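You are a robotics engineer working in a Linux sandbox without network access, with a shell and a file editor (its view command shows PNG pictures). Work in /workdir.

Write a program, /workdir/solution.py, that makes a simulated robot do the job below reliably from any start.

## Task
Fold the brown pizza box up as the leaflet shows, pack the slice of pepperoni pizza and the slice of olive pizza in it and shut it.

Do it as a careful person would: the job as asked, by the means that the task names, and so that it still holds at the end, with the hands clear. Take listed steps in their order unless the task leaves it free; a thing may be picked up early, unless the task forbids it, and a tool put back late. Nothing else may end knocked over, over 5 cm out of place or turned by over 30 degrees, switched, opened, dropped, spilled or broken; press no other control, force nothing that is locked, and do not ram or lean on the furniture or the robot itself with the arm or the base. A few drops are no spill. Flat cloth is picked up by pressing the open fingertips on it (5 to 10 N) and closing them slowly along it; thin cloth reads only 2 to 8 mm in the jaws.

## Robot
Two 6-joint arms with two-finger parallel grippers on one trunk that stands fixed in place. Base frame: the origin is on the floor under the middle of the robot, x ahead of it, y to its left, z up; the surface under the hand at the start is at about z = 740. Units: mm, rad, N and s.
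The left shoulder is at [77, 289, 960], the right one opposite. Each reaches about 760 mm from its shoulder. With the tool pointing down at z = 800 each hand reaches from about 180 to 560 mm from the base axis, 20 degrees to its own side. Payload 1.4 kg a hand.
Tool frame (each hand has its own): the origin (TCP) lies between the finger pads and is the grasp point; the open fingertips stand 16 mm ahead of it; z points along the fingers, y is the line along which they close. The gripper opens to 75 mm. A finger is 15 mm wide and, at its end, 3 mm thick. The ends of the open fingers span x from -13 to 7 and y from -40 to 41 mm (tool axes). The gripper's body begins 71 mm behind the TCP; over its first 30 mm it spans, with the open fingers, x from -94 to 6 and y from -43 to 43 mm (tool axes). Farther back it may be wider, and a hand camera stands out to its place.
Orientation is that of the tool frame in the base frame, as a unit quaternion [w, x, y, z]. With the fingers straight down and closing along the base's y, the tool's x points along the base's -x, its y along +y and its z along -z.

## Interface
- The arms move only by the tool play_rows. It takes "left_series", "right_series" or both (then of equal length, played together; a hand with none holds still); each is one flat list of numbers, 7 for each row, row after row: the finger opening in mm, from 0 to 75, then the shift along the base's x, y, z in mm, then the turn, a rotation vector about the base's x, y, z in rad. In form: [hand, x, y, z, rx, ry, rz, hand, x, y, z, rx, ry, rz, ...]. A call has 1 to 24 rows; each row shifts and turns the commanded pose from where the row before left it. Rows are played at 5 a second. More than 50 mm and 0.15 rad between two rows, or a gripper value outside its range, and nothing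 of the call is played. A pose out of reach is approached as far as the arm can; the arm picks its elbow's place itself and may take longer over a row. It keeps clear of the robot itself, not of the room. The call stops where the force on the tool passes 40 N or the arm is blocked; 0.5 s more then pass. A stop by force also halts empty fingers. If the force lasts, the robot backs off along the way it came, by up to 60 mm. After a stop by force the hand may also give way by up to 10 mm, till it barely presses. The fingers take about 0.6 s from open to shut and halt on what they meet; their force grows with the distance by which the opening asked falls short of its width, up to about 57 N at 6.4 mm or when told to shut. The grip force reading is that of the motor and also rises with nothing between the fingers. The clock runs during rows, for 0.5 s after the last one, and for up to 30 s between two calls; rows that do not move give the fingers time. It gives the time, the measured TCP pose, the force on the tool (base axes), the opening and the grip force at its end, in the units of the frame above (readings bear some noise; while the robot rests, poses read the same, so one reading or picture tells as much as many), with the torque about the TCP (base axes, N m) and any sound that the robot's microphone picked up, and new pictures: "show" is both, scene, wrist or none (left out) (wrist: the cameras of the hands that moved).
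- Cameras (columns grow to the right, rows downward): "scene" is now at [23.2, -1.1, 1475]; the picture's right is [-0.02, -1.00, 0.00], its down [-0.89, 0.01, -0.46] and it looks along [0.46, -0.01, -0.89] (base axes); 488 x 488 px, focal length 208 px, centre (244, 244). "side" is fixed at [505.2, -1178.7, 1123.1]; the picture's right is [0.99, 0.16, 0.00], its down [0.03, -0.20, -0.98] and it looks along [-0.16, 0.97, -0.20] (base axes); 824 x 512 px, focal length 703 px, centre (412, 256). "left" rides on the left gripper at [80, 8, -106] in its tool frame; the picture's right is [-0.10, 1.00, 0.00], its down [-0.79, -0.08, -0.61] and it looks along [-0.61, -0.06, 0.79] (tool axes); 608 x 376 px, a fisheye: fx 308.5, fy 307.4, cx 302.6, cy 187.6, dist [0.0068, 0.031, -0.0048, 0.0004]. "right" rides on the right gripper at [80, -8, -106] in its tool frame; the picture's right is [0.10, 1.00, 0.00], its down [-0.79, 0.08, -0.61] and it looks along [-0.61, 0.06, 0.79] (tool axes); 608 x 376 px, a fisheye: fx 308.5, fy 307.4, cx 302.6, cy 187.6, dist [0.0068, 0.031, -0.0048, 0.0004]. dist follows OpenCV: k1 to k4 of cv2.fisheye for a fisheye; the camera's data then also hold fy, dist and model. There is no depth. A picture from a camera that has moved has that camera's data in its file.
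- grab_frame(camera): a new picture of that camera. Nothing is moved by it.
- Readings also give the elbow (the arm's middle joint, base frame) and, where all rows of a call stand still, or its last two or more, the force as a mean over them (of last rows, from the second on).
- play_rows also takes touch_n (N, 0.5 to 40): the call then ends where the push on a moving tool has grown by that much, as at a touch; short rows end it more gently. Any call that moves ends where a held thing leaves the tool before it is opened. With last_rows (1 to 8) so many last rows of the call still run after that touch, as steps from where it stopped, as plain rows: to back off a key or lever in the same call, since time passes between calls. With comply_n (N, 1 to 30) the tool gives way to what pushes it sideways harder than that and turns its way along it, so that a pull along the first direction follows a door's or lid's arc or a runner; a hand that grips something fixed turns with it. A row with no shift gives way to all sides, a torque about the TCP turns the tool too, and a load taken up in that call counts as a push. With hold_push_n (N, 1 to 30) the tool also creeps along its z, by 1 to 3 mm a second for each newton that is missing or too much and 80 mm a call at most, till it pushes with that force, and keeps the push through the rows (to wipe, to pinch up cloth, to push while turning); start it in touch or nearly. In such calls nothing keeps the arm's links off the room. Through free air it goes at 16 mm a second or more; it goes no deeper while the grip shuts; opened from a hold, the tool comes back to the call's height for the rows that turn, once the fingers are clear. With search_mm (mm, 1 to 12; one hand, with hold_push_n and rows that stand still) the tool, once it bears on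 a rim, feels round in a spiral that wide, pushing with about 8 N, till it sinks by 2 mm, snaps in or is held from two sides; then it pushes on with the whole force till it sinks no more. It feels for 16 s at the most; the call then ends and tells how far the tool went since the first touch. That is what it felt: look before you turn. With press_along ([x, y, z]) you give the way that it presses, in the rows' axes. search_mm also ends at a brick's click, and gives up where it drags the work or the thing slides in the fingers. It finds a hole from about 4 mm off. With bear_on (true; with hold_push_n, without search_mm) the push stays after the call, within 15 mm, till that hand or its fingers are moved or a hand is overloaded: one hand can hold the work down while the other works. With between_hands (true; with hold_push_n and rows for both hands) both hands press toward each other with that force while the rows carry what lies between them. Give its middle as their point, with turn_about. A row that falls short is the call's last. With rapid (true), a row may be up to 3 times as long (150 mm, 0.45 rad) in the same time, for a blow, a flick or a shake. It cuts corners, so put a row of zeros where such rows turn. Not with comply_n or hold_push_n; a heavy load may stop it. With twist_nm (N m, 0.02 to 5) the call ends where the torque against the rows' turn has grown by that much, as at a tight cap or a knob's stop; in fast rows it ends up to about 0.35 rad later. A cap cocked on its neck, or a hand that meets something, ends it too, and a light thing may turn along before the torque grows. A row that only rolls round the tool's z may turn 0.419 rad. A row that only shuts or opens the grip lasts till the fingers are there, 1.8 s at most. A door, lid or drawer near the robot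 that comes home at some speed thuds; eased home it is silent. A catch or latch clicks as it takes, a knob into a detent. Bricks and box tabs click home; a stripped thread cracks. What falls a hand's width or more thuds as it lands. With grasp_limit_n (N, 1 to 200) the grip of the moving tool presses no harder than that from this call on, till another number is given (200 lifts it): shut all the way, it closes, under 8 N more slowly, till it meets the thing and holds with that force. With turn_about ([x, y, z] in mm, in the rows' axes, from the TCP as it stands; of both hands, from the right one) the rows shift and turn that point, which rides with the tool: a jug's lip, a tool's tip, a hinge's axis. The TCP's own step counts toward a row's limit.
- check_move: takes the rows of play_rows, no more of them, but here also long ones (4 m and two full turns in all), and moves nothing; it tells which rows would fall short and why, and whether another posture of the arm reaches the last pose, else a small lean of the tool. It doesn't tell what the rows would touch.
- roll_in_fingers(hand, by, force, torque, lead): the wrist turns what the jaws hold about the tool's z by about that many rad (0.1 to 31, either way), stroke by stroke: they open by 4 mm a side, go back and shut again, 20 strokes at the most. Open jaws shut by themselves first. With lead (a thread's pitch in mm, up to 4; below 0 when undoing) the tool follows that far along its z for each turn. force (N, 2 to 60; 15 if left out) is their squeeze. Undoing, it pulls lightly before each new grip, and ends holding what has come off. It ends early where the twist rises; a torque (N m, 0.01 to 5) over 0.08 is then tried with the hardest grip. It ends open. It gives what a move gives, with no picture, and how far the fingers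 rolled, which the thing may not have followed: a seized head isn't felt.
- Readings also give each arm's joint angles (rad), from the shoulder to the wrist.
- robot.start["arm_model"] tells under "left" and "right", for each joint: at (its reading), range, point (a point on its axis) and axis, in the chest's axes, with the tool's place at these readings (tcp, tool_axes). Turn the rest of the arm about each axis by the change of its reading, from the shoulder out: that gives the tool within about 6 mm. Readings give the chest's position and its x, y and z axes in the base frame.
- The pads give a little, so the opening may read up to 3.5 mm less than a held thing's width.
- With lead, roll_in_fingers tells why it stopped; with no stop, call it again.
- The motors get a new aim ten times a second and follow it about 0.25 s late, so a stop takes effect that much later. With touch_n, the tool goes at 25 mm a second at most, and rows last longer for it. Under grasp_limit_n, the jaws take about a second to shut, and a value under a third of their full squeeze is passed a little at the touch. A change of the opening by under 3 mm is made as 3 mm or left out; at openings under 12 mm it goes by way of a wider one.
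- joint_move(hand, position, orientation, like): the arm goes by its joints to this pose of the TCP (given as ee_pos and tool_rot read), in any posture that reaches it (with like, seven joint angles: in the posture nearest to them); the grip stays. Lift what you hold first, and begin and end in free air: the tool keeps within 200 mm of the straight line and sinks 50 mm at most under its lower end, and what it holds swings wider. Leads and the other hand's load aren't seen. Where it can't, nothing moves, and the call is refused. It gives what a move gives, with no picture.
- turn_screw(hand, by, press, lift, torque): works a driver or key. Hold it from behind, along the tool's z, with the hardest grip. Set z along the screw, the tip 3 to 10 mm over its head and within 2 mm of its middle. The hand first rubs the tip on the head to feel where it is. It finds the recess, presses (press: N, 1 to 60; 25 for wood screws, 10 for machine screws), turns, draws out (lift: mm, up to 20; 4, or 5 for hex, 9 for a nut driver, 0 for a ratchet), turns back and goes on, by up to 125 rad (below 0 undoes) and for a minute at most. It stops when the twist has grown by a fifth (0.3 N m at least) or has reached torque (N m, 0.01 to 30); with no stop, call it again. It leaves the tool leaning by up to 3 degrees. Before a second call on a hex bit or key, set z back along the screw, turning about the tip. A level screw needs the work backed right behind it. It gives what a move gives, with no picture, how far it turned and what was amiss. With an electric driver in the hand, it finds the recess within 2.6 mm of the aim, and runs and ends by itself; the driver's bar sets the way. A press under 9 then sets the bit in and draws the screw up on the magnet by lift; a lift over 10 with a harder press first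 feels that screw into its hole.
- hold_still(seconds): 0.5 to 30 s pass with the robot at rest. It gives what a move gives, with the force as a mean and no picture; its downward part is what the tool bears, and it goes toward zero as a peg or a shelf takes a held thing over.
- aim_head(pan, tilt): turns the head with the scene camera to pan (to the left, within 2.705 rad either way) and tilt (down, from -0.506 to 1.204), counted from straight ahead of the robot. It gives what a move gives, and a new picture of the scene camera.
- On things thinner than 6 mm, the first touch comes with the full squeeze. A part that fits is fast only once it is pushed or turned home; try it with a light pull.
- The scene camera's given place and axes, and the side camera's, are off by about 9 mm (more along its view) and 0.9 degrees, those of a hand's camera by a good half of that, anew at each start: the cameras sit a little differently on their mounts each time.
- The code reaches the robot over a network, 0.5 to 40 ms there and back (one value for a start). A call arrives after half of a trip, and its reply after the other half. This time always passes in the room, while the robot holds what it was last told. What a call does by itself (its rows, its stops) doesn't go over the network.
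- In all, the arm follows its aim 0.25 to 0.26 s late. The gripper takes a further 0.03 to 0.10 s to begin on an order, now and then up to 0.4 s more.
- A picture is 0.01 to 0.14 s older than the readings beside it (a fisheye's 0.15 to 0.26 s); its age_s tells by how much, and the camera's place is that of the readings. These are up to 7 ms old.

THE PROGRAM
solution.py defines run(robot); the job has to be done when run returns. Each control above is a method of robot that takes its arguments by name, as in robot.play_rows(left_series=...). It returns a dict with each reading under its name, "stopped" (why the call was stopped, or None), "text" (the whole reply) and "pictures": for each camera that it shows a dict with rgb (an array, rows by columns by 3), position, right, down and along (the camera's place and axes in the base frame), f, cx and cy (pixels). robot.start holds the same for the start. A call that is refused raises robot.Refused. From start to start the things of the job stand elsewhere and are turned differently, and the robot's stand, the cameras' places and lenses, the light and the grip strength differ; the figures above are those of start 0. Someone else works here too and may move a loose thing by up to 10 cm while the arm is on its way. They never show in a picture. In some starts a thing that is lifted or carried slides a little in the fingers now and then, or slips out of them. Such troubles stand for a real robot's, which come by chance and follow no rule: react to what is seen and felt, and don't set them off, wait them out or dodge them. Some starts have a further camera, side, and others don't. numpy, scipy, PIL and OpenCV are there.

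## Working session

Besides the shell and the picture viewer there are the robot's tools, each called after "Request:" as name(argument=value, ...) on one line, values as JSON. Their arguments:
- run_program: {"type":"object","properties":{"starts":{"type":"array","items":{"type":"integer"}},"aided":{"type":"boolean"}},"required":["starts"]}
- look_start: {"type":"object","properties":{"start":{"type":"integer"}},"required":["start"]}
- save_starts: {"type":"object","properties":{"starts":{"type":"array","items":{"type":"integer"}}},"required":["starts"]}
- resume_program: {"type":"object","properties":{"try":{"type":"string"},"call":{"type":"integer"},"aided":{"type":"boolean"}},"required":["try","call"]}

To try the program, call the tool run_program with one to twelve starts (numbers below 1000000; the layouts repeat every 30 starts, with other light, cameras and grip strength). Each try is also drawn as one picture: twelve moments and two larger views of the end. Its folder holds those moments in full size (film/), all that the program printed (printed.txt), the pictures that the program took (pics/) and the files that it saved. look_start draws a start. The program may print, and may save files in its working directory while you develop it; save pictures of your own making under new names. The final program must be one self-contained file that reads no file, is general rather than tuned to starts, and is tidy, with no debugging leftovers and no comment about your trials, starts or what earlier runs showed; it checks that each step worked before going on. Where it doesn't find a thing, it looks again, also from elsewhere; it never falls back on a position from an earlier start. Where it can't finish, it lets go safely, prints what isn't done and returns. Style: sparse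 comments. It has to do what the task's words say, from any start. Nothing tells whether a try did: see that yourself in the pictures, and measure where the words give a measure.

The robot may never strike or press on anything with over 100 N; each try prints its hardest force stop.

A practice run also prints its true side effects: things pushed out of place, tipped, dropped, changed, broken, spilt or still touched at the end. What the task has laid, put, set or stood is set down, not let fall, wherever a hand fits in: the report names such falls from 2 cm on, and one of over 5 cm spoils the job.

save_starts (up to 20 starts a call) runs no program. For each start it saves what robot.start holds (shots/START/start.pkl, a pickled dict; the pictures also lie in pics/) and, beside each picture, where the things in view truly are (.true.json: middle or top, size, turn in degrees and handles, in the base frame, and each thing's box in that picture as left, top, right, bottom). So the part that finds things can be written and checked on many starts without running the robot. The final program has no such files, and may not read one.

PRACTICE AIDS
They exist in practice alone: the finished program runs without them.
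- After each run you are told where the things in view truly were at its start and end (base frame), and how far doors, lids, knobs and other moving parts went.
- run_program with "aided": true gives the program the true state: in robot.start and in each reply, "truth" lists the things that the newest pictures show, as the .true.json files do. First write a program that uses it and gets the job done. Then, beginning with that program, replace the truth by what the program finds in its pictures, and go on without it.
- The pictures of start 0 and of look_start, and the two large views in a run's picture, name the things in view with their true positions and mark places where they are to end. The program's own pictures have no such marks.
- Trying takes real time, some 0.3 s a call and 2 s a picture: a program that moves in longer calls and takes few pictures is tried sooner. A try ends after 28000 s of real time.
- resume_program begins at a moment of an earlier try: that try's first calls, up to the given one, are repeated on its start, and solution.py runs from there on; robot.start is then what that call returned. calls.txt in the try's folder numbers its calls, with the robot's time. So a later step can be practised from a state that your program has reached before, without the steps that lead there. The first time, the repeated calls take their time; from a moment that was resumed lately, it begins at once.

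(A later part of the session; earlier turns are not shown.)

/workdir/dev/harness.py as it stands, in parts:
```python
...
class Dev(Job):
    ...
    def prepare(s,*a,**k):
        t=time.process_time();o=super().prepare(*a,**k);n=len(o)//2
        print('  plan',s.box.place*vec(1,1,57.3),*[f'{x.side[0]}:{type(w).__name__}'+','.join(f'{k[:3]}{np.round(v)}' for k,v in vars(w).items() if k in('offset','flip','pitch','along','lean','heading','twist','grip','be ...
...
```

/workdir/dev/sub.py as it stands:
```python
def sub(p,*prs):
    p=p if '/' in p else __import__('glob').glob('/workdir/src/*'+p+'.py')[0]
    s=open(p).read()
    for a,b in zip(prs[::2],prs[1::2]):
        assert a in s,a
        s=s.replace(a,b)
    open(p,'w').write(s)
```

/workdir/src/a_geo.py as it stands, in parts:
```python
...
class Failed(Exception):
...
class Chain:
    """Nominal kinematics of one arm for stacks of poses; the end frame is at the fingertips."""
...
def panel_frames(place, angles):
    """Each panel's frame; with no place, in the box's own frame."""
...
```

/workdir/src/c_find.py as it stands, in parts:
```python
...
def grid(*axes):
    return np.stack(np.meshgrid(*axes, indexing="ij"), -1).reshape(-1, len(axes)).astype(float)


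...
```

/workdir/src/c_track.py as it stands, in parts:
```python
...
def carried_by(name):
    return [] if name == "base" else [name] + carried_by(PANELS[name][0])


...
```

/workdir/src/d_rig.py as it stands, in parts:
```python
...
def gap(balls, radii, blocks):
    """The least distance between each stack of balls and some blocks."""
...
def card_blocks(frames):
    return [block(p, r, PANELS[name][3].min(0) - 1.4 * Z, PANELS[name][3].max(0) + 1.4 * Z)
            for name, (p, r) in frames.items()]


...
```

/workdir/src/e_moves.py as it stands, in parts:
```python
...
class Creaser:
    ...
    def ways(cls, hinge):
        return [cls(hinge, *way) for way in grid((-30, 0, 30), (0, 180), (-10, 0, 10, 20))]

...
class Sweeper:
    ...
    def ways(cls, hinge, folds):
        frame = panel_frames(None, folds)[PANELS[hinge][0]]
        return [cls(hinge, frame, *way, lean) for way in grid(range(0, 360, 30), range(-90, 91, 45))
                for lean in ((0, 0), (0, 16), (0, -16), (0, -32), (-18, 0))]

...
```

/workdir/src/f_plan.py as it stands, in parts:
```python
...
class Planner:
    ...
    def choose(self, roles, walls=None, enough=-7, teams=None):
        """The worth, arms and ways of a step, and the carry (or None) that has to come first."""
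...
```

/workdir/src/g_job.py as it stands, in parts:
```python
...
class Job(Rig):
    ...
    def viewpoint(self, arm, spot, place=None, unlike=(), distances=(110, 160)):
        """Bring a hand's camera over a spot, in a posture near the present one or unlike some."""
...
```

```bash
cd /workdir && cat src/c_find.py src/c_track.py
```

```text
BOARD = vec(70, 120, 12)
SHEET = vec(135, 210, 265)
SLICE_TOP, SLICE_LENGTH, SLICE_TAPER = 12.0, 99.0, rad(18.5)
TOPPINGS = np.array([[0, -9, 0], [-11.5, 16.5, 0], [10.5, 14.5, 0]])


def grid(*axes):
    return np.stack(np.meshgrid(*axes, indexing="ij"), -1).reshape(-1, len(axes)).astype(float)


def placed(places, points):
    """Points of a thing in the base frame, for stacked places (x, y, turn) on the table."""
    x, y, angle = (np.asarray(places)[..., i, None] for i in range(3))
    c, s, (u, v, w) = np.cos(angle), np.sin(angle), points.T
    return np.stack([x + c * u - s * v, y + s * u + c * v, TABLE + w + 0 * x], -1)


def best_place(score, seeds, spread):
    """Climb from the best seeds to the place of the highest score."""
    random = np.random.default_rng(0)
    marks = np.concatenate([score(part) for part in np.array_split(seeds, len(seeds) // 1000 + 1)])
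    places = seeds[np.argsort(-marks)[:16]]
    for share in 0.62 ** np.arange(8):
        strays = np.r_[np.zeros((1, 3)), random.normal(0, share, (40, 3)) * spread]
        tried = places[:, None] + strays
        marks = score(tried)
        keep = np.argsort(-marks.max(1))[:len(places) * 2 // 3 + 1]
        places = tried[keep, marks[keep].argmax(1)]
    return places[0], marks.max()


def contrast(view, image, inner, outer):
    """A score of places: how much more the image holds at the inner points than at the outer."""
    def mean(places, points):
        return view.pick(image, placed(places, points)).mean(-1)

    return lambda places: (mean(places, inner) - mean(places, outer)) / 2


def brownness(view):
    """1 for card and wood, -1 for other things, 0 where it is too dark to tell."""
    red, blue = view.smooth[..., 0], view.smooth[..., 2]
    warm = (red - blue) / (red + blue + 10)
    plain = np.percentile(warm[red > 60], 20)
    brown = np.clip((warm - plain - 0.15) / 0.06, -1, 1)
    return np.where((red > 60) | (brown > 0.9), brown, 0) * view.free


def find_box(view, folds, near=None):
    """The box's place; near an earlier one, if that is given."""
    eye = view.p if near is None else (view.p - vec(*near[:2], 0)) @ turn(Z, near[2])
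    shadow = np.zeros((200, 200), "u1")
    for name, (p, r) in panel_frames(np.zeros(3), folds).items():
        rays = p + PANELS[name][3] @ r.T - eye
        corners = eye + rays * (TABLE - eye[2]) / rays[:, 2:]
        cv2.fillPoly(shadow, [np.int32(np.round(corners[:, :2] / 5 + 100))], 1)
    depth = cv2.blur(shadow.astype("f4"), (11, 11))
    inner, outer = (np.c_[np.argwhere(band)[::13, ::-1] * 5.0 - 500, np.zeros(-(-band.sum() // 13))]
                    for band in ((shadow > 0) & (depth < 0.99), (shadow == 0) & (depth > 0.01)))
    if near is None:
        seeds = grid(np.arange(175, 700, 30), np.arange(-500, 550, 30), rad(np.arange(-180, 180, 10)))
    else:
        seeds = near + grid(*[np.arange(-160, 161, 20)] * 2, rad(np.arange(-42, 43, 7)))
    return best_place(contrast(view, brownness(view), inner, outer), seeds, vec(12, 12, 0.07))


def find_board(view, frames):
    brown = brownness(view)
    for name, (p, r) in frames.items():
        view.paint(brown, p + PANELS[name][3] @ r.T, 0)
    spots = grid(np.arange(-77, 78, 14), np.arange(-127.5, 128, 15), BOARD[2:])
    depth = (BOARD - np.abs(spots))[:, :2].min(1)
    score = contrast(view, brown, spots[(depth > 0) & (depth < 25)], spots[depth < 0])
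    seeds = grid(np.arange(175, 800, 25), np.arange(-550, 550, 25), rad(np.arange(0, 180, 18)))
    return best_place(score, seeds, vec(10, 10, 0.12))


def find_leaflet(views):
    """The middle of the foot of the white sheet that leans beyond the work."""
    rim = np.array([[t, side, 0, side] for t in np.linspace(0.05, 0.9, 7) for side in (-1, 1)]
                   + [[0, t, -1, 0] for t in np.linspace(-0.95, 0.95, 16)]
                   + [[1, t, 1, 0] for t in np.linspace(-0.9, 0.9, 6)])
    plane = np.array([SHEET * vec(1, 0, 1), SHEET * Y])
    spots, out = rim[:, :2] @ plane, rim[:, 2:] @ unit(plane)
    whites = [np.where(view.free & (brownness(view) < 0), np.log(view.smooth.min(2) + 10), np.nan)
              for view in views]

    def score(places):
        total = 0
        for view, white in zip(views, whites):
            for width in (5, 14):
                inner, outer = (view.pick(white, placed(places, spots + side * width * out), np.nan)
                                for side in (-1, 1))
                total += np.nan_to_num(np.clip((inner - outer) / 0.2, -0.3, 1)).mean(-1) / 2
        return total

    seeds = grid(np.arange(400, 900, 20), np.arange(-400, 600, 40), rad(np.arange(-48, 49, 6)))
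    return best_place(score, seeds, vec(10, 20, 0.05))


def board_block(place):
    return block(vec(*place[:2], TABLE), turn(Z, place[2]), -BOARD, BOARD)


def slice_block(place, floor):
    return block(vec(*place[:2], TABLE + floor), turn(Z, place[2]), (-32, -50, 0), (32, 50, 18))


def leaflet_block(place):
    r = turn(Z, place[2]) @ turn(Y, np.arctan2(SHEET[0], SHEET[2]))
    return block(vec(*place[:2], TABLE), r, (-6, -SHEET[1] - 15, 0), (150, SHEET[1] + 15, 305))


def find_table_edge(views, middle, out, least):
    """The first long straight edge that lies at least so far out from a point: a point, a normal."""
    reach, found = np.arange(least, least + 260, 3.0), []
    for angle in rad(np.arange(-12, 12.1, 1)):
        normal = turn(Z, angle) @ out
        lines = (middle + reach[:, None, None] * normal
                 + np.linspace(-300, 300, 60)[:, None] * cross(Z, normal))
        steps = []
        for view in views:
            light = np.where(view.free & (brownness(view) < 0.5), np.log(view.smooth[..., 2] + 10), np.nan)
            inner = view.pick(light, lines - 6 * normal, np.nan)
            outer = view.pick(np.where(view.free, np.log(view.smooth[..., 2] + 10), np.nan),
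                              lines + 6 * normal, np.nan)
            steps.append(np.abs(inner - outer))
        steps = np.hstack(steps)
        share = (steps > 0.12).sum(1) / (np.isfinite(steps).sum(1) + 6)
        found += [(far - 60 * mark, far, angle) for far, mark in zip(reach, share) if mark > 0.45]
    _, far, angle = min(found, default=(0, least, 0))
    normal = turn(Z, angle) @ out
    return middle + far * normal, normal


def slice_pattern(kind):
    """Points on a slice's top, and how light its cheese, crust and toppings are there."""
    spots = grid(np.arange(-33, 34, 2.2), np.arange(-48, 50, 2.2), [0])
    tipped = spots + Y * SLICE_LENGTH / 2
    radius = norm(tipped, axis=1)
    beyond = np.abs(tipped[:, 0]) * np.cos(SLICE_TAPER) - tipped[:, 1] * np.sin(SLICE_TAPER)
    nearest = norm(spots[:, None] - TOPPINGS, axis=2).min(1)
    topping = nearest < 9.5 if kind == "pepperoni" else np.abs(nearest - 4.4) < 2
    light = np.where(topping, -1.3, np.interp(radius, [81, 83, 86, 89], [0, -0.9, -0.8, -0.35]))
    keep = (beyond < -1) & (radius < 95)
    return spots[keep], unit(light[keep] - light[keep].mean())


def find_slice(view, kind, floor, middle, span):
    """The place of a slice that lies on a floor of that height, and how well it matches."""
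    spots, pattern = slice_pattern(kind)
    spots = spots + Z * (floor + SLICE_TOP)
    green = np.log(view.smooth[..., 1] + 10)
    steps = np.arange(-span, span, 2.0)
    ground = grid(middle[0] + steps, middle[1] + steps, [TABLE + floor + SLICE_TOP])
    flat = view.pick(np.where(view.free, green, 0), ground).reshape(len(steps), -1)
    dark = cv2.morphologyEx(flat, cv2.MORPH_BLACKHAT, np.ones((15, 15), "u1"))
    dark = gaussian_filter(dark, 2.5)
    peaks = np.where(dark == cv2.dilate(dark, np.ones((7, 7), "u1")), dark, 0).ravel()
    seeds = [[*(ground[i] - turn(Z, angle) @ TOPPINGS[0])[:2], angle]
             for i in np.argsort(-peaks)[:40] for angle in rad(np.arange(-180, 180, 10))]

    def score(places):
        seen = view.pick(green, placed(places, spots))
        seen = seen - seen.mean(-1, keepdims=True)
        return seen @ pattern / np.sqrt(dot(seen, seen) + 0.01 * len(spots))

    return best_place(score, np.array(seeds), vec(2, 2, 0.08))
def edge_samples(step=5.0):
    """Points on the cut edges and creases: panel, place, direction, and the panel across."""
    names, rows = list(PANELS), []
    for name, (parent, point, out, outline) in PANELS.items():
        children = [child for child in HINGES if PANELS[child][0] == name]
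        for a, b in zip(outline, np.roll(outline, -1, 0)):
            if any(max(abs((v - PANELS[c][1]) @ PANELS[c][2]) for v in (a, b)) < 0.1
                   for c in children):
                continue
            crease = parent and max(abs((v - point) @ out) for v in (a, b)) < 0.1
            count = int(norm(b - a) / step)
            for t in (np.arange(count) + 0.5) / max(count, 1):
                rows.append([names.index(name), *(a + (b - a) * t), *unit(b - a),
                             names.index(parent) if crease else -1])
    rows = np.array(rows)
    return rows[:, 0].astype(int), rows[:, 1:4], rows[:, 4:7], rows[:, 7].astype(int)


def carried_by(name):
    return [] if name == "base" else [name] + carried_by(PANELS[name][0])


SAMPLES = edge_samples()
CARRIES = np.array([[hinge in carried_by(name) for hinge in HINGES] for name in PANELS])
HULLS = [cv2.convexHull(panel[3][:, :2].astype("f4"))[:, 0].astype(float)
         for panel in PANELS.values()]


def cast(frames, origin, rays):
    """How far along each ray each panel lies; inf where the ray misses it."""
    hits = []
    for (p, r), hull in zip(frames.values(), HULLS):
        start, way = (origin - p) @ r, rays @ r
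        far = -start[2] / np.where(np.abs(way[:, 2]) < 1e-9, 1e-9, way[:, 2])
        spot = start[:2] + way[:, :2] * far[:, None]
        outward = (np.roll(hull, -1, 0) - hull) @ np.array([[0, -1], [1, 0]])
        within = (spot @ outward.T <= (hull * outward).sum(1)).all(1)
        hits.append(np.where(within & (far > 0), far, np.inf))
    return np.array(hits).T


def sample(image, pixels):
    return map_coordinates(image, [pixels[..., 1], pixels[..., 0]], order=1, mode="nearest")


class Tracker:
    """A Kalman filter over the box's place and folds and the errors of arms and cameras."""

    PLACE, FOLDS = slice(0, 3), slice(3, 17)
    CAMERAS = {"left": slice(17, 44), "right": slice(44, 71), "scene": slice(71, 77)}

    def __init__(self, arms):
        self.arms = arms
        self.x = np.r_[np.zeros(17), Arm.MEAN, Arm.MEAN, np.zeros(6)]
        spread = np.r_[15, 15, 0.05, np.full(14, 1e-3), Arm.SPREAD, Arm.SPREAD,
                       9, 9, 14, np.full(3, 0.015)]
        self.cov = np.diag(spread ** 2)

    def adopt(self, x, cov):
        self.x, self.cov = x, cov
        for side, arm in self.arms.items():
            arm.errors = x[self.CAMERAS[side]].copy()

    @property
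    def place(self):
        return self.x[self.PLACE].copy()

    @property
    def folds(self):
        return self.x[self.FOLDS].copy()

    def frames(self):
        return panel_frames(self.x[self.PLACE], self.x[self.FOLDS])

    def angle(self, name):
        return deg(self.x[3 + HINGES.index(name)])

    def spread(self, name):
        return deg(np.sqrt(np.diag(self.cov)[3 + HINGES.index(name)]))

    def reset(self, index, value, spread):
        self.x[index], self.cov[index], self.cov[:, index] = value, 0, 0
        self.cov[index, index] = spread ** 2

    def expect(self, name, angle, spread):
        self.reset(3 + HINGES.index(name), rad(angle), rad(spread))

    def loosen(self, shift):
        self.cov[:3, :3] += np.diag(vec(shift, shift, shift / 150) ** 2)

    def camera(self, view, x):
        errors, play = x[self.CAMERAS[view.name]], np.r_[x[77:], np.zeros(6)][:6]
        if view.name in self.arms:
            arm = self.arms[view.name]
            return arm.camera(arm.q + play, errors)
        return view.given[0] + errors[:3], rot_exp(errors[3:]) @ view.given[1]

    def aim(self, view):
        view.p, view.r = self.camera(view, self.x)
        return view

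    def camera_twists(self, view, x):
        p, r = self.camera(view, x)
        twists = np.zeros((len(x), 6))
        for i in [*range(77)[self.CAMERAS[view.name]], *range(77, len(x))]:
            p1, r1 = self.camera(view, x + 1e-4 * (np.arange(len(x)) == i))
            spin = rot_log(r1 @ r.T) / 1e-4
            twists[i] = -np.r_[(p1 - p) / 1e-4 + cross(p, spin), spin]
        return twists

    def edges(self, view, x, twists):
        """The box's visible edges in the picture, and how they shift with the state."""
        view.p, view.r = self.camera(view, x)
        frames = panel_frames(x[self.PLACE], x[self.FOLDS])
        panel, spot, way, across = SAMPLES
        origins, rots = (np.array(v) for v in zip(*frames.values()))
        point = origins[panel] + np.einsum("nij,nj->ni", rots[panel], spot)
        along, normal = np.einsum("nij,nj->ni", rots[panel], way), rots[panel][:, :, 2]
        out = cross(along, normal)
        facing = (unit(view.p - point) * normal).sum(1)
        hits = cast(frames, view.p, unit(point - view.p))
        rows = np.arange(len(panel))
        hits[rows, panel] = hits[rows, np.where(across < 0, panel, across)] = np.inf
        seen = hits.min(1) > norm(point - view.p, axis=1) - 1.5
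        point = point + normal * np.sign(facing)[:, None] * CARD / 2
        pixel = view.pixel(point)
        slopes = np.stack([view.pixel(point + axis * 0.1) - pixel for axis in np.eye(3)], -1) * 10
        side = unit(np.einsum("nij,nj->ni", slopes, along)) @ np.array([[0, 1], [-1, 0]])
        gain = np.einsum("ni,nij->nj", side, slopes)
        flip = np.sign((gain * out).sum(1))[:, None]
        side, gain = side * flip, gain * flip
        twists = twists.copy()
        twists[:3] = [*X, 0, 0, 0], [*Y, 0, 0, 0], [*cross(origins[0], Z), *Z]
        for i, name in enumerate(HINGES):
            (p, r), (_, pivot, outward, _) = frames[name], PANELS[name]
            axis = r @ cross(outward, Z)
            twists[3 + i] = np.r_[cross(p + r @ pivot, axis), axis]
        jac = np.c_[gain, cross(point, gain)] @ twists.T
        jac[:, self.FOLDS] *= CARRIES[panel]
        scale = norm(gain, axis=1)
        beyond = view.ray(pixel + side * (2 + 5 * scale)[:, None])
        outline = (across < 0) & np.isinf(cast(frames, view.p, beyond).min(1))
        flat = (across >= 0) & ((normal * rots[across][:, :, 2]).sum(1) > 0.97)
        flat &= ~np.isin(panel, [list(PANELS).index(name) for name in ("top", "inner")])
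        keep = seen & view.inside(pixel, 5) & (outline | flat) & (np.abs(facing) > 0.12)
        keep &= view.pick(view.free, point) > 0
        return {"pixel": pixel[keep], "side": side[keep], "jac": jac[keep], "panel": panel[keep],
                "outline": outline[keep], "flat": flat[keep], "scale": (gain * out).sum(1)[keep]}

    @staticmethod
    def match(layers, edges, reach):
        """Search across each edge for its place in the picture."""
        brown, light = layers
        steps = np.linspace(-1, 1, 49 if reach.max() > 8 else 25)
        offsets = reach[:, None] * steps

        def at(image, shift):
            moved = offsets + np.reshape(shift, (-1, 1))
            return sample(image, edges["pixel"][:, None] + edges["side"][:, None] * moved[..., None])

        rim = (at(brown, -1) - at(brown, 1)) / (at(light, -3) + 20) * (at(light, 4) > 55)
        wide = np.maximum(edges["scale"] * 4, 2)
        middle = (at(light, 0) + at(light, wide / 4) + at(light, -wide / 4)) / 3
        groove = 4 * (np.minimum(at(light, -wide), at(light, wide)) - middle) / (middle + 20)
        groove *= at(brown, 0) > 0.3 * middle
        score = np.where(edges["outline"][:, None], rim, groove * (reach < 12)[:, None])
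        best = (score * (1 - 0.3 * steps ** 2)).argmax(1)
        rows = np.arange(len(best))
        return offsets[rows, best], (score[rows, best] > 0.1) & (np.abs(steps[best]) < 1)

    def update(self, view, hint=None):
        image = view.smooth
        layers = image[..., 0] - image[..., 2], image.mean(2)
        prior = np.r_[self.x, np.zeros(6)]
        cov = np.diag(np.r_[np.zeros(77), np.full(6, 0.002 ** 2)])
        cov[:77, :77] = self.cov
        root = np.linalg.cholesky(cov + 1e-14 * np.eye(83))
        x, twists = prior, self.camera_twists(view, prior)
        for share in (3, 2, 1.3, 0.8, 0.5, 0.3, 0.15, 0, 0) if hint is None else (3, 0.8, 0.5, 0.3, 0.15, 0, 0):
            edges = self.edges(view, x, twists)
            if len(edges["pixel"]) < 12:
                return 0.0
            jac = edges["jac"] @ root
            reach = np.clip(np.minimum(norm(jac, axis=1), 20) * share, 3, None)
            shift, found = self.match(layers, edges, reach)
            if share == 3 and hint is not None:
                shift, found, reach = edges["jac"][:, :3] @ (hint - x[:3]), found | True, reach * 0 + 20
            wanted, miss = shift + edges["jac"] @ (x - prior), shift * (share < 3 or hint is None)
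            for power in (1, 1, 2, 2):
                weight = found / (1 + (miss * 3 / reach) ** 2) ** power / (reach / 2) ** 2
                info = np.eye(83) + (jac.T * weight) @ jac
                step = np.linalg.solve(info, (jac.T * weight) @ wanted)
                miss = wanted - jac @ step
            x = prior + root @ step
        view.p, view.r = self.camera(view, x)
        view.edges, view.good = edges, found & (np.abs(miss) < 1.5)
        self.adopt(x[:77], (root @ np.linalg.solve(info, root.T))[:77, :77])
        return view.good.mean()

    def see_fingertips(self, view):
        """The open fingertips in the picture tell where the camera sits on the hand."""
        arm = self.arms[view.name]
        value = gaussian_filter(view.rgb.max(2).astype("f4"), 0.6)
        tips = np.array([[6, sign * (arm.width / 2 + 1), 0] for sign in (-1, 1)])

        def predict(x):
            view.p, view.r = self.camera(view, x)
            p, r = arm.pose(errors=x[self.CAMERAS[arm.side]])
            return view.pixel(p + tips @ r.T).ravel()

        seen = []
        for u in predict(self.x).reshape(2, 2):
            left, top = int(u[0]) - 45, int(u[1]) - 45
            patch = cv2.resize(value[top:top + 110, left:left + 90], None, fx=4, fy=4,
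                               interpolation=cv2.INTER_CUBIC)
            level = (np.percentile(patch[-40:], 10) + np.median(patch[:120])) / 2
            labels = cv2.connectedComponents((patch < level).astype("u1"))[1]
            rows, cols = np.nonzero(labels == np.bincount(labels[-1], minlength=2)[1:].argmax() + 1)
            if len(rows) < 500:
                return False
            end = (rows > rows.min() + 4) & (rows < rows.min() + 12)
            if rows.min() == 0 or not 4 < np.ptp(cols[end]) < 48:
                return False
            seen += [left + (cols[end].mean() + 0.5) / 4 - 0.5, top + rows.min() / 4 - 0.5]
        x = self.x
        for _ in range(3):
            now, jac = predict(x), np.zeros((4, 77))
            for i in range(77)[self.CAMERAS[arm.side]][21:]:
                jac[:, i] = (predict(x + 1e-4 * (np.arange(77) == i)) - now) / 1e-4
            error = seen - now + jac @ (x - self.x)
            doubt = np.linalg.inv(jac @ self.cov @ jac.T + 0.6 * np.eye(4))
            gain = self.cov @ jac.T @ doubt
            x = self.x + gain @ error
        if error @ doubt @ error > 30:
            return False
        self.adopt(x, self.cov - gain @ jac @ self.cov)
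        return True
```

```bash
cd /workdir && cat dev/harness.py dev/dry.py dev/mk.sh dev/sub.py dev/ld.py dev/last.sh; ls runs | tail -3
```

```text
import pickle,time,os,builtins,traceback
np.set_printoptions(precision=1,suppress=True,linewidth=200)
def print(*a,**k):
    with open('log.txt','a') as f: builtins.print(*a,file=f)
TN={'front':'front wall','top':'wall top','inner':'inner wall','back':'back wall','lid':'lid','flap':'lid flap'}
for _s,_n in((1,'right'),(-1,'left')):
    TN.update({('side',_s):_n+' side',('front ear',_s):_n+' front ear',('back ear',_s):_n+' back ear',('wing',_s):_n+' lid wing'})
def short(n): return n if isinstance(n,str) else ''.join(w[0] for w in n[0].split())+('+' if n[1]>0 else '-')
class Abort(Exception): pass
class Spy:
    KNOWN=('stopped','text','clock','truth','pictures','taken','chest','head pan','left_','right_','left joints allow','right joints allow','stops so far')
    def __init__(s,robot,n=0):
        s.r=robot;s.start=robot.start;s.Refused=robot.Refused;s.n=n;s.A={};s.job=None;s.note(robot.start)
    def note(s,r):
        s.clock=r.get('clock',0);s.last=r;s.T={t['name']:t for t in r.get('truth',[])}
        s.live={h:s.T['brown pizza box '+TN[h]]['now'] for h in HINGES if 'brown pizza box '+TN[h] in s.T}
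        ch={h:v for h,v in s.live.items() if abs(v-s.A.get(h,0))>1.5};s.A.update(ch);return ch
    def place(s):
        b=s.T.get('brown pizza box')
        if not b: return None
        a=[(np.array(s.T['brown pizza box '+TN[h]]['pivot'][:2]),PANELS[h][1][:2]) for h in('front','back',('side',1),('side',-1)) if h in s.live]+[(np.array(b['centre'][:2]),np.zeros(2))]
        return least_squares(lambda x:np.r_[np.concatenate([x[:2]+turn(Z,x[2])[:2,:2]@q-p for p,q in a]),deg(x[2])-b['yaw']],[*b['centre'][:2],rad(b['yaw'])]).x
    def __getattr__(s,name):
        f=getattr(s.r,name)
        def g(**kw):
            try: r=f(**kw)
            except s.Refused as e:
                print('! refused',name,e);raise
            s.n+=1;ch=s.note(r)
            if r.get('stopped'): print(f'! {s.n}',r['stopped'][:110])
            for k in r:
                if not k.startswith(s.KNOWN): print(f'! {s.n}',k,str(r[k])[:120])
            if name=='play_rows' and s.job:
                st=[x for x in traceback.extract_stack()[:-2] if x.name not in('settle','visit','look','viewpoint','insist')][-1];b=s.T.get('brown pizza box',{});B=turn(Z,s.job.box.x[2]);o=''
                for a in s.job.arms.values():
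                    if a.side+'_series' in kw: o+=f" {a.side[0]}{np.round((a.pose()[0]-vec(*s.job.box.x[:2],741.4))@B)} lag{a.lag()@B} w{a.width} g{r.get(a.side+'_grip_force')} F{np.round(a.force@B)}"
                print(f'    {s.n} {st.name}:{st.lineno}{re.sub(r"  +"," ",o)} |',' '.join(f'{short(h)}={v:.0f}' for h,v in ch.items()),*map(int,b.get('centre',[])),b.get('yaw'),b.get('tilt'))
            if STRICT and ('held thing' not in (r.get('stopped') or 'held thing') or any('out of reach' in k for k in r)): raise Abort('stop')
            return r
        return g
class Dev(Job):
    offset=None
    def picture(s,camera):
        v=super().picture(camera);r=s.robot;os.makedirs('v',exist_ok=True);pic=dict(r.last['pictures'][camera]);cv2.imwrite(f'v/{r.n:04d}_{camera}.jpg',pic.pop('rgb')[...,::-1],[1,97,cv2.IMWRITE_JPEG_SAMPLING_FACTOR,0x111111])
        v.rec=dict(n=r.n,cam=camera,pic=pic,x=s.box.x.copy(),cov=s.box.cov.astype('f8'),arms={k:(a.q,a.drift,a.width) for k,a in s.arms.items()},live=r.live,A=dict(r.A),place=r.place(),offset=s.offset,T={k:t for k,t in r.T.items() if 'pizza box ' not in k or 'leaflet' in k},by=[x.name for x in traceback.extract_stack()[-5:-1]],hinges=None)
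        pickle.dump(v.rec,open(f'v/{r.n:04d}.pkl','wb'));return v
    def track(s,view,hinges=()):
        view.rec['hinges']=hinges;pickle.dump(view.rec,open(f'v/{view.rec["n"]:04d}.pkl','wb'))
        ok=super().track(view,hinges);r=s.robot;o=f'  L{r.n} {view.name[0]} {"ok" if ok else "NO"}';t=r.place();bad=False
        if t is not None and s.offset is not None:
            e=(s.box.place-t-s.offset)*vec(1,1,57.3);o+=f' e{e}'
            if np.abs(e*vec(1,1,2)).max()>5:
                bad=True
                if RESCUE: s.box.adopt(np.r_[t+s.offset,s.box.folds,view.rec['x'][17:]],s.box.cov)
        for h,v in r.live.items():
            d=s.box.angle(h)-v
            if h in hinges or abs(d)>4: o+=f' {short(h)}={v:.0f}{d:+.0f}'
            if abs(d)>4:
                bad|=h in hinges
                if RESCUE: s.box.expect(h,v,1.5)
        print(o,'BAD' if bad else '');return ok or RESCUE
    def survey(s):
        ok=super().survey();r=s.robot;t=r.place()
        if t is not None: s.offset=s.box.place-t;print('  offset',s.offset*vec(1,1,57.3))
        print('  box',s.box.place*vec(1,1,57.3),'board',s.board*vec(1,1,57.3),'leaflet',s.things['leaflet'][0],'edge',s.edge[0][0].round(),s.edge[1]);return ok
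    def prepare(s,*a,**k):
        t=time.process_time();o=super().prepare(*a,**k);n=len(o)//2
        print('  plan',s.box.place*vec(1,1,57.3),*[f'{x.side[0]}:{type(w).__name__}'+','.join(f'{k[:3]}{np.round(v)}' for k,v in vars(w).items() if k in('offset','flip','pitch','along','lean','heading','twist','grip','berth','cost')) for x,w in zip(o[:n],o[n:])],f'{time.process_time()-t:.0f}s');return o
    def carry(s,arm,way,path):
        print('  carry',arm.side[0],getattr(way,'wall','drag'),path[0]*vec(1,1,57.3),path[-1]*vec(1,1,57.3));super().carry(arm,way,path)
    def let_go(s):
        print('! FAILED',*traceback.format_exc().strip().split('\n')[-1:],[f'{x.name}:{x.lineno}' for x in traceback.extract_tb(__import__('sys').exc_info()[2])])
        if STRICT: raise Abort('failed')
        super().let_go()
def flat(o): return {k:v for k,v in vars(o).items() if k not in('robot','arms','left','right','box','chain','planner')}
def run(robot):
    spy=Spy(robot);first=0;key=tuple(robot.start['left_joint angles'])+tuple(robot.start['right_joint angles'])+(robot.start['clock'],)
    if robot.start['clock']>1:
        import glob
        C=[pickle.load(open(f,'rb')) for f in glob.glob('/workdir/runs/*/ck*.key')];_,run_,k=min((np.abs(np.array(c[0])-key).sum(),c[1],c[2]) for c in C)
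        f=[f for f in glob.glob('/workdir/runs/*/ck*.key') if pickle.load(open(f,'rb'))[1:]==(run_,k)][0]
        spy.n,first,spy.start,spy.A,D=pickle.load(open(f[:-3]+'pkl','rb'));job=Dev(spy);print('RESUMED',f)
        for o,d in zip((job,job.left,job.right,job.box),D): vars(o).update(d)
    else: job=Dev(spy)
    spy.job=job;uid=time.time()
    try:
        for i,step in enumerate(job.steps()):
            if i<first: continue
            if i>=LAST: break
            if i>first:
                job.left.wait(1);job.play();r=spy.last
                pickle.dump((tuple(r['left_joint angles'])+tuple(r['right_joint angles'])+(r['clock'],),uid,i),open(f'ck{i}.key','wb'))
                pickle.dump((spy.n,i,dict(spy.start,pictures={k:dict(p,rgb=p['rgb'][:2,:2]) for k,p in spy.start['pictures'].items()}),spy.A,[flat(o) for o in(job,job.left,job.right,job.box)]),open(f'ck{i}.pkl','wb'))
            print(f'STEP {i} call {spy.n} {spy.clock:.0f}s cpu{time.process_time():.0f}',step[0]);job.achieve(*step)
        for a in job.arms.values(): job.park(a)
        print('END done',spy.n,spy.clock)
    except Exception as e:
        print('END',spy.n,repr(e),[f'{x.name}:{x.lineno}' for x in traceback.extract_tb(e.__traceback__)][1:])
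    spy.grab_frame(camera='scene');print('FINAL',' '.join(f'{short(h)}={v:.0f}' for h,v in {**spy.A,**spy.live}.items()))
"""Kinematic dry run: vision replaced by expectations."""
import sys,os,pickle;sys.path.insert(0,'/workdir');os.makedirs('/tmp/dry',exist_ok=True);os.chdir('/tmp/dry');open('log.txt','w')
import solution as S,numpy as np,traceback,time
W=pickle.load(open('/workdir/dev/worlds2.pkl','rb'))
class Mock:
    class Refused(Exception): pass
    n=rows=0
    def reply(s,cam=None):
        r={'stopped':None,'text':'','clock':1.0,'pictures':{},'heard':'click'};s.n+=1
        for n,a in s.job.arms.items(): r.update({n+'_joint angles':np.insert(a.q_plan,2,0),n+'_width':max(a.opening,s.w),n+'_force':[0,0,0],n+'_grip_force':0})
        if cam: r['pictures'][cam]=s.start['pictures'][cam]
        return r
    def play_rows(s,**k): s.rows+=max(len(v)//7 for n,v in k.items() if 'series' in n);return s.reply()
    def grab_frame(s,camera): return s.reply(camera)
for k in map(int,sys.argv[1:]):
    w=W[k];m=Mock();m.w=2;m.start=pickle.load(open(f'/workdir/shots/{k}/start.pkl','rb'));j=m.job=S.Job(m);t0=time.time()
    S.Tracker.update=S.Tracker.see_fingertips=S.Job.track=lambda *a,**k:1
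    S.find_box=lambda *a:(w['box'].copy(),1);S.find_board=lambda *a:(w['board'],1);S.find_leaflet=lambda *a:(w['leaflet'],1);S.find_table_edge=lambda *a:w['edges'][0]
    S.find_slice=lambda v,kind,*a:(w['slices'][S.KINDS.index(kind)],1)
    rake=j.rake;j.rake=lambda a,kind:(rake(a,kind),w['slices'][S.KINDS.index(kind)].__setitem__(slice(2),w['board'][:2]))
    car=j.carry;nc=[];j.carry=lambda *a:(nc.append(i),car(*a))
    def lg(): raise
    j.let_go=lg
    try:
        for i,st in enumerate(j.steps()): m.w=43 if 'pack' in st[0] else 2;j.achieve(*st)
        print(k,'ok',m.n,m.rows,nc,round(time.time()-t0),flush=True)
    except S.Failed as e: print(k,'step',i,e,[f'{x.name}:{x.lineno}' for x in traceback.extract_tb(e.__traceback__)][-5:],flush=True)
#!/bin/bash
# usage: mk.sh 'STRICT=1;RESCUE=1;LAST=99'
cd /workdir; { echo "import os;os.environ['OPENBLAS_NUM_THREADS']='1'"; for f in src/[a-y]_*.py dev/harness.py; do cat $f; echo; echo; done; echo "STRICT=1;RESCUE=1;LAST=99;$1"; } > solution.py; python3 -c "import solution"
def sub(p,*prs):
    p=p if '/' in p else __import__('glob').glob('/workdir/src/*'+p+'.py')[0]
    s=open(p).read()
    for a,b in zip(prs[::2],prs[1::2]):
        assert a in s,a
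        s=s.replace(a,b)
    open(p,'w').write(s)
import json,glob,pickle,sys,time
for f in sorted(glob.glob('/workdir/src/[a-y]_*.py')): exec(open(f).read())
np.set_printoptions(precision=1,suppress=True,linewidth=200)
def shot(s):
    T={}
    for f in glob.glob(f'/workdir/shots/{s}/pics/*.true.json'):
        for t in json.load(open(f))['things']: T[t['name']]=t
    return pickle.load(open(f'/workdir/shots/{s}/start.pkl','rb')),T
def sheet(ims,cols,path='/workdir/dev/o.png',px=1.6e6):
    h=max(i.shape[0] for i in ims);w=max(i.shape[1] for i in ims);W=np.zeros((h*((len(ims)+cols-1)//cols),w*cols,3),'u1')
    for k,i in enumerate(ims): W[k//cols*h:k//cols*h+i.shape[0],k%cols*w:k%cols*w+i.shape[1]]=i
    s=min(1,(px/W.shape[0]/W.shape[1])**.5);cv2.imwrite(path,cv2.resize(W,None,fx=s,fy=s,interpolation=cv2.INTER_AREA)[...,::-1])
ls -d /workdir/runs/* | tail -1
058_start22
059_start22
060_start22
```

```bash
cd /workdir && export OMP_NUM_THREADS=1 && python3 - <<'E'
import sys;sys.path.insert(0,'dev')
from sub import sub
sub('job','KINDS = "pepperoni", "olive"\n','KINDS = "pepperoni", "olive"\nBERTHS = np.r_[grid((-33, 33), [0], (0, np.pi)), grid([0], (-33, 33), (-np.pi / 2, np.pi / 2))]\n',
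'''                self.viewpoint(arm, spot, unlike=tried, distances=(90, 140) if tried else (190,))
''','''                try:
                    self.viewpoint(arm, spot, unlike=tried, distances=(90, 140) if tried else (190,))
                except OutOfReach:
                    continue
''','''raise Failed(f"the {arm.side} camera can't get near")''','''raise OutOfReach(f"the {arm.side} camera can't get near")''')
sub('geo','''class Failed(Exception):
    pass
''','''class Failed(Exception):
    pass


class OutOfReach(Failed):
    pass
''')
sub('plan','''(gap(true, radii, self.rig.things.values()) - 3) * 1.5,''','''(gap(true[..., tips:, :], radii[tips:], self.rig.things.values()) - 3) * 1.5,''',
'''chain, radii, spin = arm.chain, Chain.RADII, spin[at, 0]''','''chain, radii, spin, tips = arm.chain, Chain.RADII, spin[at, 0], 0 if cards else 4''')
E
dev/mk.sh ''; (python3 dev/dry.py $(seq 0 14) > /tmp/d1.txt 2>&1 &  python3 dev/dry.py $(seq 15 29) > /tmp/d2.txt 2>&1; wait); cat /tmp/d1.txt /tmp/d2.txt
```

```text
0 step 14 the hands find no room ['<module>:25', 'achieve:1981', 'achieve:1978', 'shut:1909', 'prepare:1574']
1 step 14 the hands find no room ['<module>:25', 'achieve:1981', 'achieve:1978', 'shut:1909', 'prepare:1574']
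2 step 14 the hands find no room ['<module>:25', 'achieve:1981', 'achieve:1978', 'shut:1909', 'prepare:1574']
3 step 14 the hands find no room ['<module>:25', 'achieve:1981', 'achieve:1978', 'shut:1909', 'prepare:1574']
4 step 14 the hands find no room ['<module>:25', 'achieve:1981', 'achieve:1978', 'shut:1909', 'prepare:1574']
5 step 14 the hands find no room ['<module>:25', 'achieve:1981', 'achieve:1978', 'shut:1909', 'prepare:1574']
6 step 14 the hands find no room ['<module>:25', 'achieve:1981', 'achieve:1978', 'shut:1909', 'prepare:1574']
7 step 14 the hands find no room ['<module>:25', 'achieve:1981', 'achieve:1978', 'shut:1909', 'prepare:1574']
8 step 14 the hands find no room ['<module>:25', 'achieve:1981', 'achieve:1978', 'shut:1909', 'prepare:1574']
9 step 14 the hands find no room ['<module>:25', 'achieve:1981', 'achieve:1978', 'shut:1909', 'prepare:1574']
10 step 14 the hands find no room ['<module>:25', 'achieve:1981', 'achieve:1978', 'shut:1909', 'prepare:1574']
11 step 14 the hands find no room ['<module>:25', 'achieve:1981', 'achieve:1978', 'shut:1909', 'prepare:1574']
12 step 14 the hands find no room ['<module>:25', 'achieve:1981', 'achieve:1978', 'shut:1909', 'prepare:1574']
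13 step 14 the hands find no room ['<module>:25', 'achieve:1981', 'achieve:1978', 'shut:1909', 'prepare:1574']
14 step 14 the hands find no room ['<module>:25', 'achieve:1981', 'achieve:1978', 'shut:1909', 'prepare:1574']
15 step 14 the hands find no room ['<module>:25', 'achieve:1981', 'achieve:1978', 'shut:1909', 'prepare:1574']
16 step 13 pack the slices ['<module>:25', 'achieve:1982']
17 step 14 the hands find no room ['<module>:25', 'achieve:1981', 'achieve:1978', 'shut:1909', 'prepare:1574']
18 step 14 the hands find no room ['<module>:25', 'achieve:1981', 'achieve:1978', 'shut:1909', 'prepare:1574']
19 step 14 the hands find no room ['<module>:25', 'achieve:1981', 'achieve:1978', 'shut:1909', 'prepare:1574']
20 step 14 the hands find no room ['<module>:25', 'achieve:1981', 'achieve:1978', 'shut:1909', 'prepare:1574']
21 step 14 the hands find no room ['<module>:25', 'achieve:1981', 'achieve:1978', 'shut:1909', 'prepare:1574']
22 step 14 the hands find no room ['<module>:25', 'achieve:1981', 'achieve:1978', 'shut:1909', 'prepare:1574']
23 step 14 the hands find no room ['<module>:25', 'achieve:1981', 'achieve:1978', 'shut:1909', 'prepare:1574']
24 step 14 the hands find no room ['<module>:25', 'achieve:1981', 'achieve:1978', 'shut:1909', 'prepare:1574']
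25 step 14 the hands find no room ['<module>:25', 'achieve:1981', 'achieve:1978', 'shut:1909', 'prepare:1574']
26 step 14 the hands find no room ['<module>:25', 'achieve:1981', 'achieve:1978', 'shut:1909', 'prepare:1574']
27 step 14 the hands find no room ['<module>:25', 'achieve:1981', 'achieve:1978', 'shut:1909', 'prepare:1574']
28 step 14 the hands find no room ['<module>:25', 'achieve:1981', 'achieve:1978', 'shut:1909', 'prepare:1574']
29 step 14 the hands find no room ['<module>:25', 'achieve:1981', 'achieve:1978', 'shut:1909', 'prepare:1574']
```

```bash
cd /workdir && export OMP_NUM_THREADS=1 && python3 - <<'E'
import sys;sys.path.insert(0,'dev')
from sub import sub
sub('plan','''def choose(self, roles, walls=None, enough=-7, teams=None):''','''def choose(self, roles, walls=None, enough=-7, teams=None, moving=None):''',
'''cards = card_blocks(panel_frames(None, rig.box.folds))''','''cards = card_blocks({name: frame for name, frame in panel_frames(None, rig.box.folds).items()
                             if moving not in carried_by(name)})''')
sub('job','''def prepare(self, *roles, enough=-7, teams=None):''','''def prepare(self, *roles, enough=-7, **options):''',
'''self.planner.choose(roles, self.walls, enough, teams)''','''self.planner.choose(roles, self.walls, enough, **options)''',
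'''Tucker.ways(), enough=-10)''','''Tucker.ways(), enough=-10, moving="back")''')
E
dev/mk.sh ''; (python3 dev/dry.py $(seq 0 14) > /tmp/d1.txt 2>&1 &  python3 dev/dry.py $(seq 15 29) > /tmp/d2.txt 2>&1; wait); cat /tmp/d1.txt /tmp/d2.txt
```

```text
0 ok 363 3077 [1, 2, 3, 6] 24
1 ok 381 3186 [2, 3, 6, 12, 13] 23
2 ok 380 3243 [1, 5, 6, 10] 21
3 ok 405 3380 [1, 3, 4, 6, 7, 10, 12] 30
4 ok 383 3298 [2, 5, 6, 13, 13] 23
5 ok 365 3161 [1, 4, 5, 6] 27
6 ok 355 3025 [3, 6, 12] 21
7 ok 370 3220 [1, 2, 5, 6] 21
8 ok 394 3252 [1, 1, 2, 3, 4, 6, 12] 33
9 ok 394 3308 [1, 2, 3, 4, 6, 9] 29
10 ok 361 3156 [2, 4, 6] 25
11 ok 356 3036 [2, 4, 6] 25
12 ok 373 3135 [1, 1, 2, 4, 6] 25
13 ok 381 3246 [3, 6, 7, 13, 13] 21
14 ok 414 3381 [1, 2, 3, 6, 7, 10, 12, 13] 27
15 ok 405 3412 [1, 3, 4, 6, 7, 10, 12] 34
16 step 13 pack the slices ['<module>:25', 'achieve:1983']
17 ok 387 3160 [1, 3, 4, 6, 9, 12] 29
18 ok 395 3269 [1, 1, 2, 3, 4, 6, 10] 32
19 ok 404 3382 [1, 2, 3, 4, 5, 6, 10, 12] 33
20 ok 380 3090 [2, 3, 4, 6, 12] 26
21 ok 398 3372 [1, 2, 3, 4, 5, 6, 12] 28
22 ok 365 3066 [1, 3, 4, 6] 26
23 ok 365 3121 [1, 3, 4, 6] 27
24 ok 400 3270 [1, 2, 3, 4, 6, 9, 12] 32
25 ok 365 3071 [2, 3, 4, 6] 30
26 ok 359 3079 [1, 5, 6] 19
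27 ok 363 3105 [3, 4, 6] 28
28 ok 373 3212 [3, 6, 13, 13] 22
29 ok 346 2993 [3, 6] 22
```

Request:
run_program(starts=[22,29], aided=true)

```text
start 22: the program ran to its end; ended at 860 s after 373 calls; force stops 0; side effects: none; picture: runs/061_start22/film.png
truly, at the start (base frame, mm): brown pizza box middle [331.0, 124.0, 741.0], turned 3.0 degrees; slice of pepperoni pizza middle [505.0, -343.0, 761.0], turned -105.0 degrees; brown pizza box inside top [330.0, 125.0, 743.0], turned 3.0 degrees; slice of olive pizza middle [513.0, -236.0, 761.0], turned 77.0 degrees; brown pizza box front wall middle [336.0, 8.0, 741.0], turned to -0.0 degrees (shut 90.0, open 0.0); brown pizza box left side middle [220.0, 119.0, 741.0], turned to 0.0 degrees (shut 90.0, open 0.0); brown pizza box wall top middle [337.0, -19.0, 741.0], turned to -0.0 degrees (shut 90.0, open 0.0); brown pizza box left front ear middle [225.0, 1.0, 741.0], turned to -0.0 degrees (shut 90.0, open 0.0); brown pizza box right side middle [441.0, 129.0, 741.0], turned to 0.0 degrees (shut 90.0, open 0.0); wooden serving board middle [509.0, -290.0, 746.0], turned -5.0 degrees; brown pizza box inner wall middle [338.0, -46.0, 741.0], turned to 0.0 degrees (shut 90.0, open 0.0); brown pizza box back wall middle [325.0, 239.0, 741.0], turned to -0.0 degrees (shut 90.0, open 0.0); brown pizza box right front ear middle [446.0, 11.0, 741.0], turned to -0.0 degrees (shut 90.0, open 0.0); brown pizza box left back ear middle [215.0, 234.0, 741.0], turned to 0.0 degrees (shut 90.0, open 0.0); brown pizza box right back ear middle [436.0, 244.0, 741.0], turned to 0.0 degrees (shut 90.0, open 0.0); brown pizza box lid middle [320.0, 350.0, 741.0], turned to 0.0 degrees (shut 90.0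, open 0.0)
truly, at the end (base frame, mm): brown pizza box middle [396.0, 50.0, 742.0], turned -7.0 degrees; slice of pepperoni pizza middle [505.0, -343.0, 761.0], turned -105.0 degrees; brown pizza box inside top [396.0, 52.0, 743.0], turned -7.0 degrees; slice of olive pizza middle [513.0, -236.0, 761.0], turned 77.0 degrees; brown pizza box left back ear middle [341.0, 146.0, 772.0], turned to 89.6 degrees (shut 90.0, open 0.0); brown pizza box inner wall middle [383.0, -47.0, 796.0], turned to 46.0 degrees (shut 90.0, open 0.0); brown pizza box wall top middle [381.0, -69.0, 783.0], turned to 55.5 degrees (shut 90.0, open 0.0); brown pizza box front wall middle [382.0, -55.0, 761.0], turned to 52.0 degrees (shut 90.0, open 0.0); brown pizza box left side middle [304.0, 62.0, 765.0], turned to 75.3 degrees (shut 90.0, open 0.0); brown pizza box left front ear middle [320.0, -32.0, 772.0], turned to 84.5 degrees (shut 90.0, open 0.0); brown pizza box right front ear middle [448.0, -46.0, 772.0], turned to 88.3 degrees (shut 90.0, open 0.0); brown pizza box back wall middle [411.0, 165.0, 742.0], turned to -0.1 degrees (shut 90.0, open 0.0); brown pizza box right back ear middle [473.0, 130.0, 771.0], turned to 88.6 degrees (shut 90.0, open 0.0); brown pizza box right side middle [488.0, 38.0, 765.0], turned to 76.1 degrees (shut 90.0, open 0.0); brown pizza box left lid wing middle [325.0, 291.0, 742.0], turned to 0.1 degrees (shut 90.0, open 0.0); brown pizza box lid middle [425.0, 275.0, 741.0], turned to 0.0 degrees (shut 90.0, open 0.0)
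truly, parts that move: brown pizza box front wall turns from 90 (shut) to 0 (open) degrees: -0 at the start, -2.1 to 91.3 on the way, 52 at the end; brown pizza box left side turns from 90 (shut) to 0 (open) degrees: 0 at the start, 0 to 136 on the way, 75.3 at the end; brown pizza box wall top turns from 90 (shut) to 0 (open) degrees: -0 at the start, -0.2 to 98.1 on the way, 55.5 at the end; brown pizza box left front ear turns from 90 (shut) to 0 (open) degrees: -0 at the start, -3.1 to 171.1 on the way, 84.5 at the end; brown pizza box right side turns from 90 (shut) to 0 (open) degrees: 0 at the start, 0 to 140.3 on the way, 76.1 at the end; brown pizza box inner wall turns from 90 (shut) to 0 (open) degrees: 0 at the start, 0 to 81.3 on the way, 46 at the end; brown pizza box back wall turns from 90 (shut) to 0 (open) degrees: -0 at the start, -14.7 to 0.3 on the way, -0.1 at the end; brown pizza box right front ear turns from 90 (shut) to 0 (open) degrees: -0 at the start, -10.2 to 171.3 on the way, 88.3 at the end

start 29: the program ran to its end; ended at 263 s after 91 calls; force stops 0; side effects: pizza box is still touched; picture: runs/061_start29/film.png
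truly, at the start (base frame, mm): brown pizza box middle [416.0, 128.0, 741.0], turned 34.0 degrees; slice of pepperoni pizza middle [379.0, -212.0, 761.0], turned 155.0 degrees; brown pizza box inside top [415.0, 129.0, 743.0], turned 34.0 degrees; slice of olive pizza middle [482.0, -239.0, 761.0], turned -23.0 degrees; brown pizza box lid flap middle [229.0, 403.0, 741.0], turned to 0.0 degrees (shut 90.0, open 0.0); brown pizza box right lid wing middle [370.0, 374.0, 741.0], turned to 0.0 degrees (shut 90.0, open 0.0); brown pizza box lid middle [289.0, 315.0, 741.0], turned to 0.0 degrees (shut 90.0, open 0.0); wooden serving board middle [430.0, -225.0, 746.0], turned -105.0 degrees; brown pizza box left lid wing middle [204.0, 261.0, 741.0], turned to 0.0 degrees (shut 90.0, open 0.0); brown pizza box right back ear middle [443.0, 285.0, 741.0], turned to 0.0 degrees (shut 90.0, open 0.0); brown pizza box back wall middle [351.0, 224.0, 741.0], turned to -0.0 degrees (shut 90.0, open 0.0); brown pizza box left front ear middle [391.0, -31.0, 741.0], turned to -0.0 degrees (shut 90.0, open 0.0); brown pizza box left back ear middle [260.0, 161.0, 741.0], turned to 0.0 degrees (shut 90.0, open 0.0); brown pizza box inner wall middle [512.0, -13.0, 741.0], turned to 0.0 degrees (shut 90.0, open 0.0); brown pizza box left side middle [324.0, 66.0, 741.0], turned to 0.0 degrees (shut 90.0, open 0.0); brown pizza box wall top middle [496.0, 9.0, 741.0], turned to -0.0 degrees (shut 90.0, open 0.0)
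truly, at the end (base frame, mm): brown pizza box middle [379.0, 107.0, 741.0], turned 31.0 degrees; slice of pepperoni pizza middle [379.0, -212.0, 761.0], turned 155.0 degrees; brown pizza box inside top [378.0, 108.0, 743.0], turned 31.0 degrees; slice of olive pizza middle [482.0, -239.0, 761.0], turned -23.0 degrees; brown pizza box right side middle [468.0, 162.0, 757.0], turned to 40.6 degrees (shut 90.0, open 0.0); brown pizza box right back ear middle [408.0, 260.0, 757.0], turned to 0.0 degrees (shut 90.0, open 0.0); brown pizza box right front ear middle [529.0, 62.0, 757.0], turned to -0.0 degrees (shut 90.0, open 0.0); brown pizza box back wall middle [318.0, 206.0, 742.0], turned to 0.0 degrees (shut 90.0, open 0.0); brown pizza box front wall middle [439.0, 8.0, 742.0], turned to 0.1 degrees (shut 90.0, open 0.0); brown pizza box wall top middle [453.0, -15.0, 742.0], turned to -0.1 degrees (shut 90.0, open 0.0); brown pizza box inner wall middle [467.0, -38.0, 742.0], turned to -0.0 degrees (shut 90.0, open 0.0); brown pizza box left side middle [284.0, 49.0, 742.0], turned to 0.1 degrees (shut 90.0, open 0.0); brown pizza box right lid wing middle [345.0, 355.0, 742.0], turned to 0.0 degrees (shut 90.0, open 0.0); brown pizza box left back ear middle [224.0, 148.0, 742.0], turned to 0.1 degrees (shut 90.0, open 0.0); brown pizza box left front ear middle [346.0, -51.0, 742.0], turned to 0.0 degrees (shut 90.0, open 0.0); brown pizza box lid middle [260.0, 300.0, 742.0], turned to -0.0 degrees (shut 90.0, open 0.0)
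truly, parts that move: brown pizza box lid flap turns from 90 (shut) to 0 (open) degrees: 0 at the start, 0 to 0 on the way, 0 at the end; brown pizza box right lid wing turns from 90 (shut) to 0 (open) degrees: 0 at the start, 0 to 0 on the way, 0 at the end; brown pizza box lid turns from 90 (shut) to 0 (open) degrees: 0 at the start, -0.2 to 0 on the way, -0 at the end; brown pizza box left lid wing turns from 90 (shut) to 0 (open) degrees: 0 at the start, 0 to 0 on the way, 0 at the end; brown pizza box right back ear turns from 90 (shut) to 0 (open) degrees: 0 at the start, 0 to 0 on the way, 0 at the end; brown pizza box back wall turns from 90 (shut) to 0 (open) degrees: -0 at the start, -0 to 0.2 on the way, 0 at the end; brown pizza box left front ear turns from 90 (shut) to 0 (open) degrees: -0 at the start, -0 to 0.1 on the way, 0 at the end; brown pizza box left back ear turns from 90 (shut) to 0 (open) degrees: 0 at the start, 0 to 0.1 on the way, 0.1 at the end
solution.py:1655: RuntimeWarning: invalid value encountered in sqrt
  width = np.sqrt(x * x + z * z - up * up)
```

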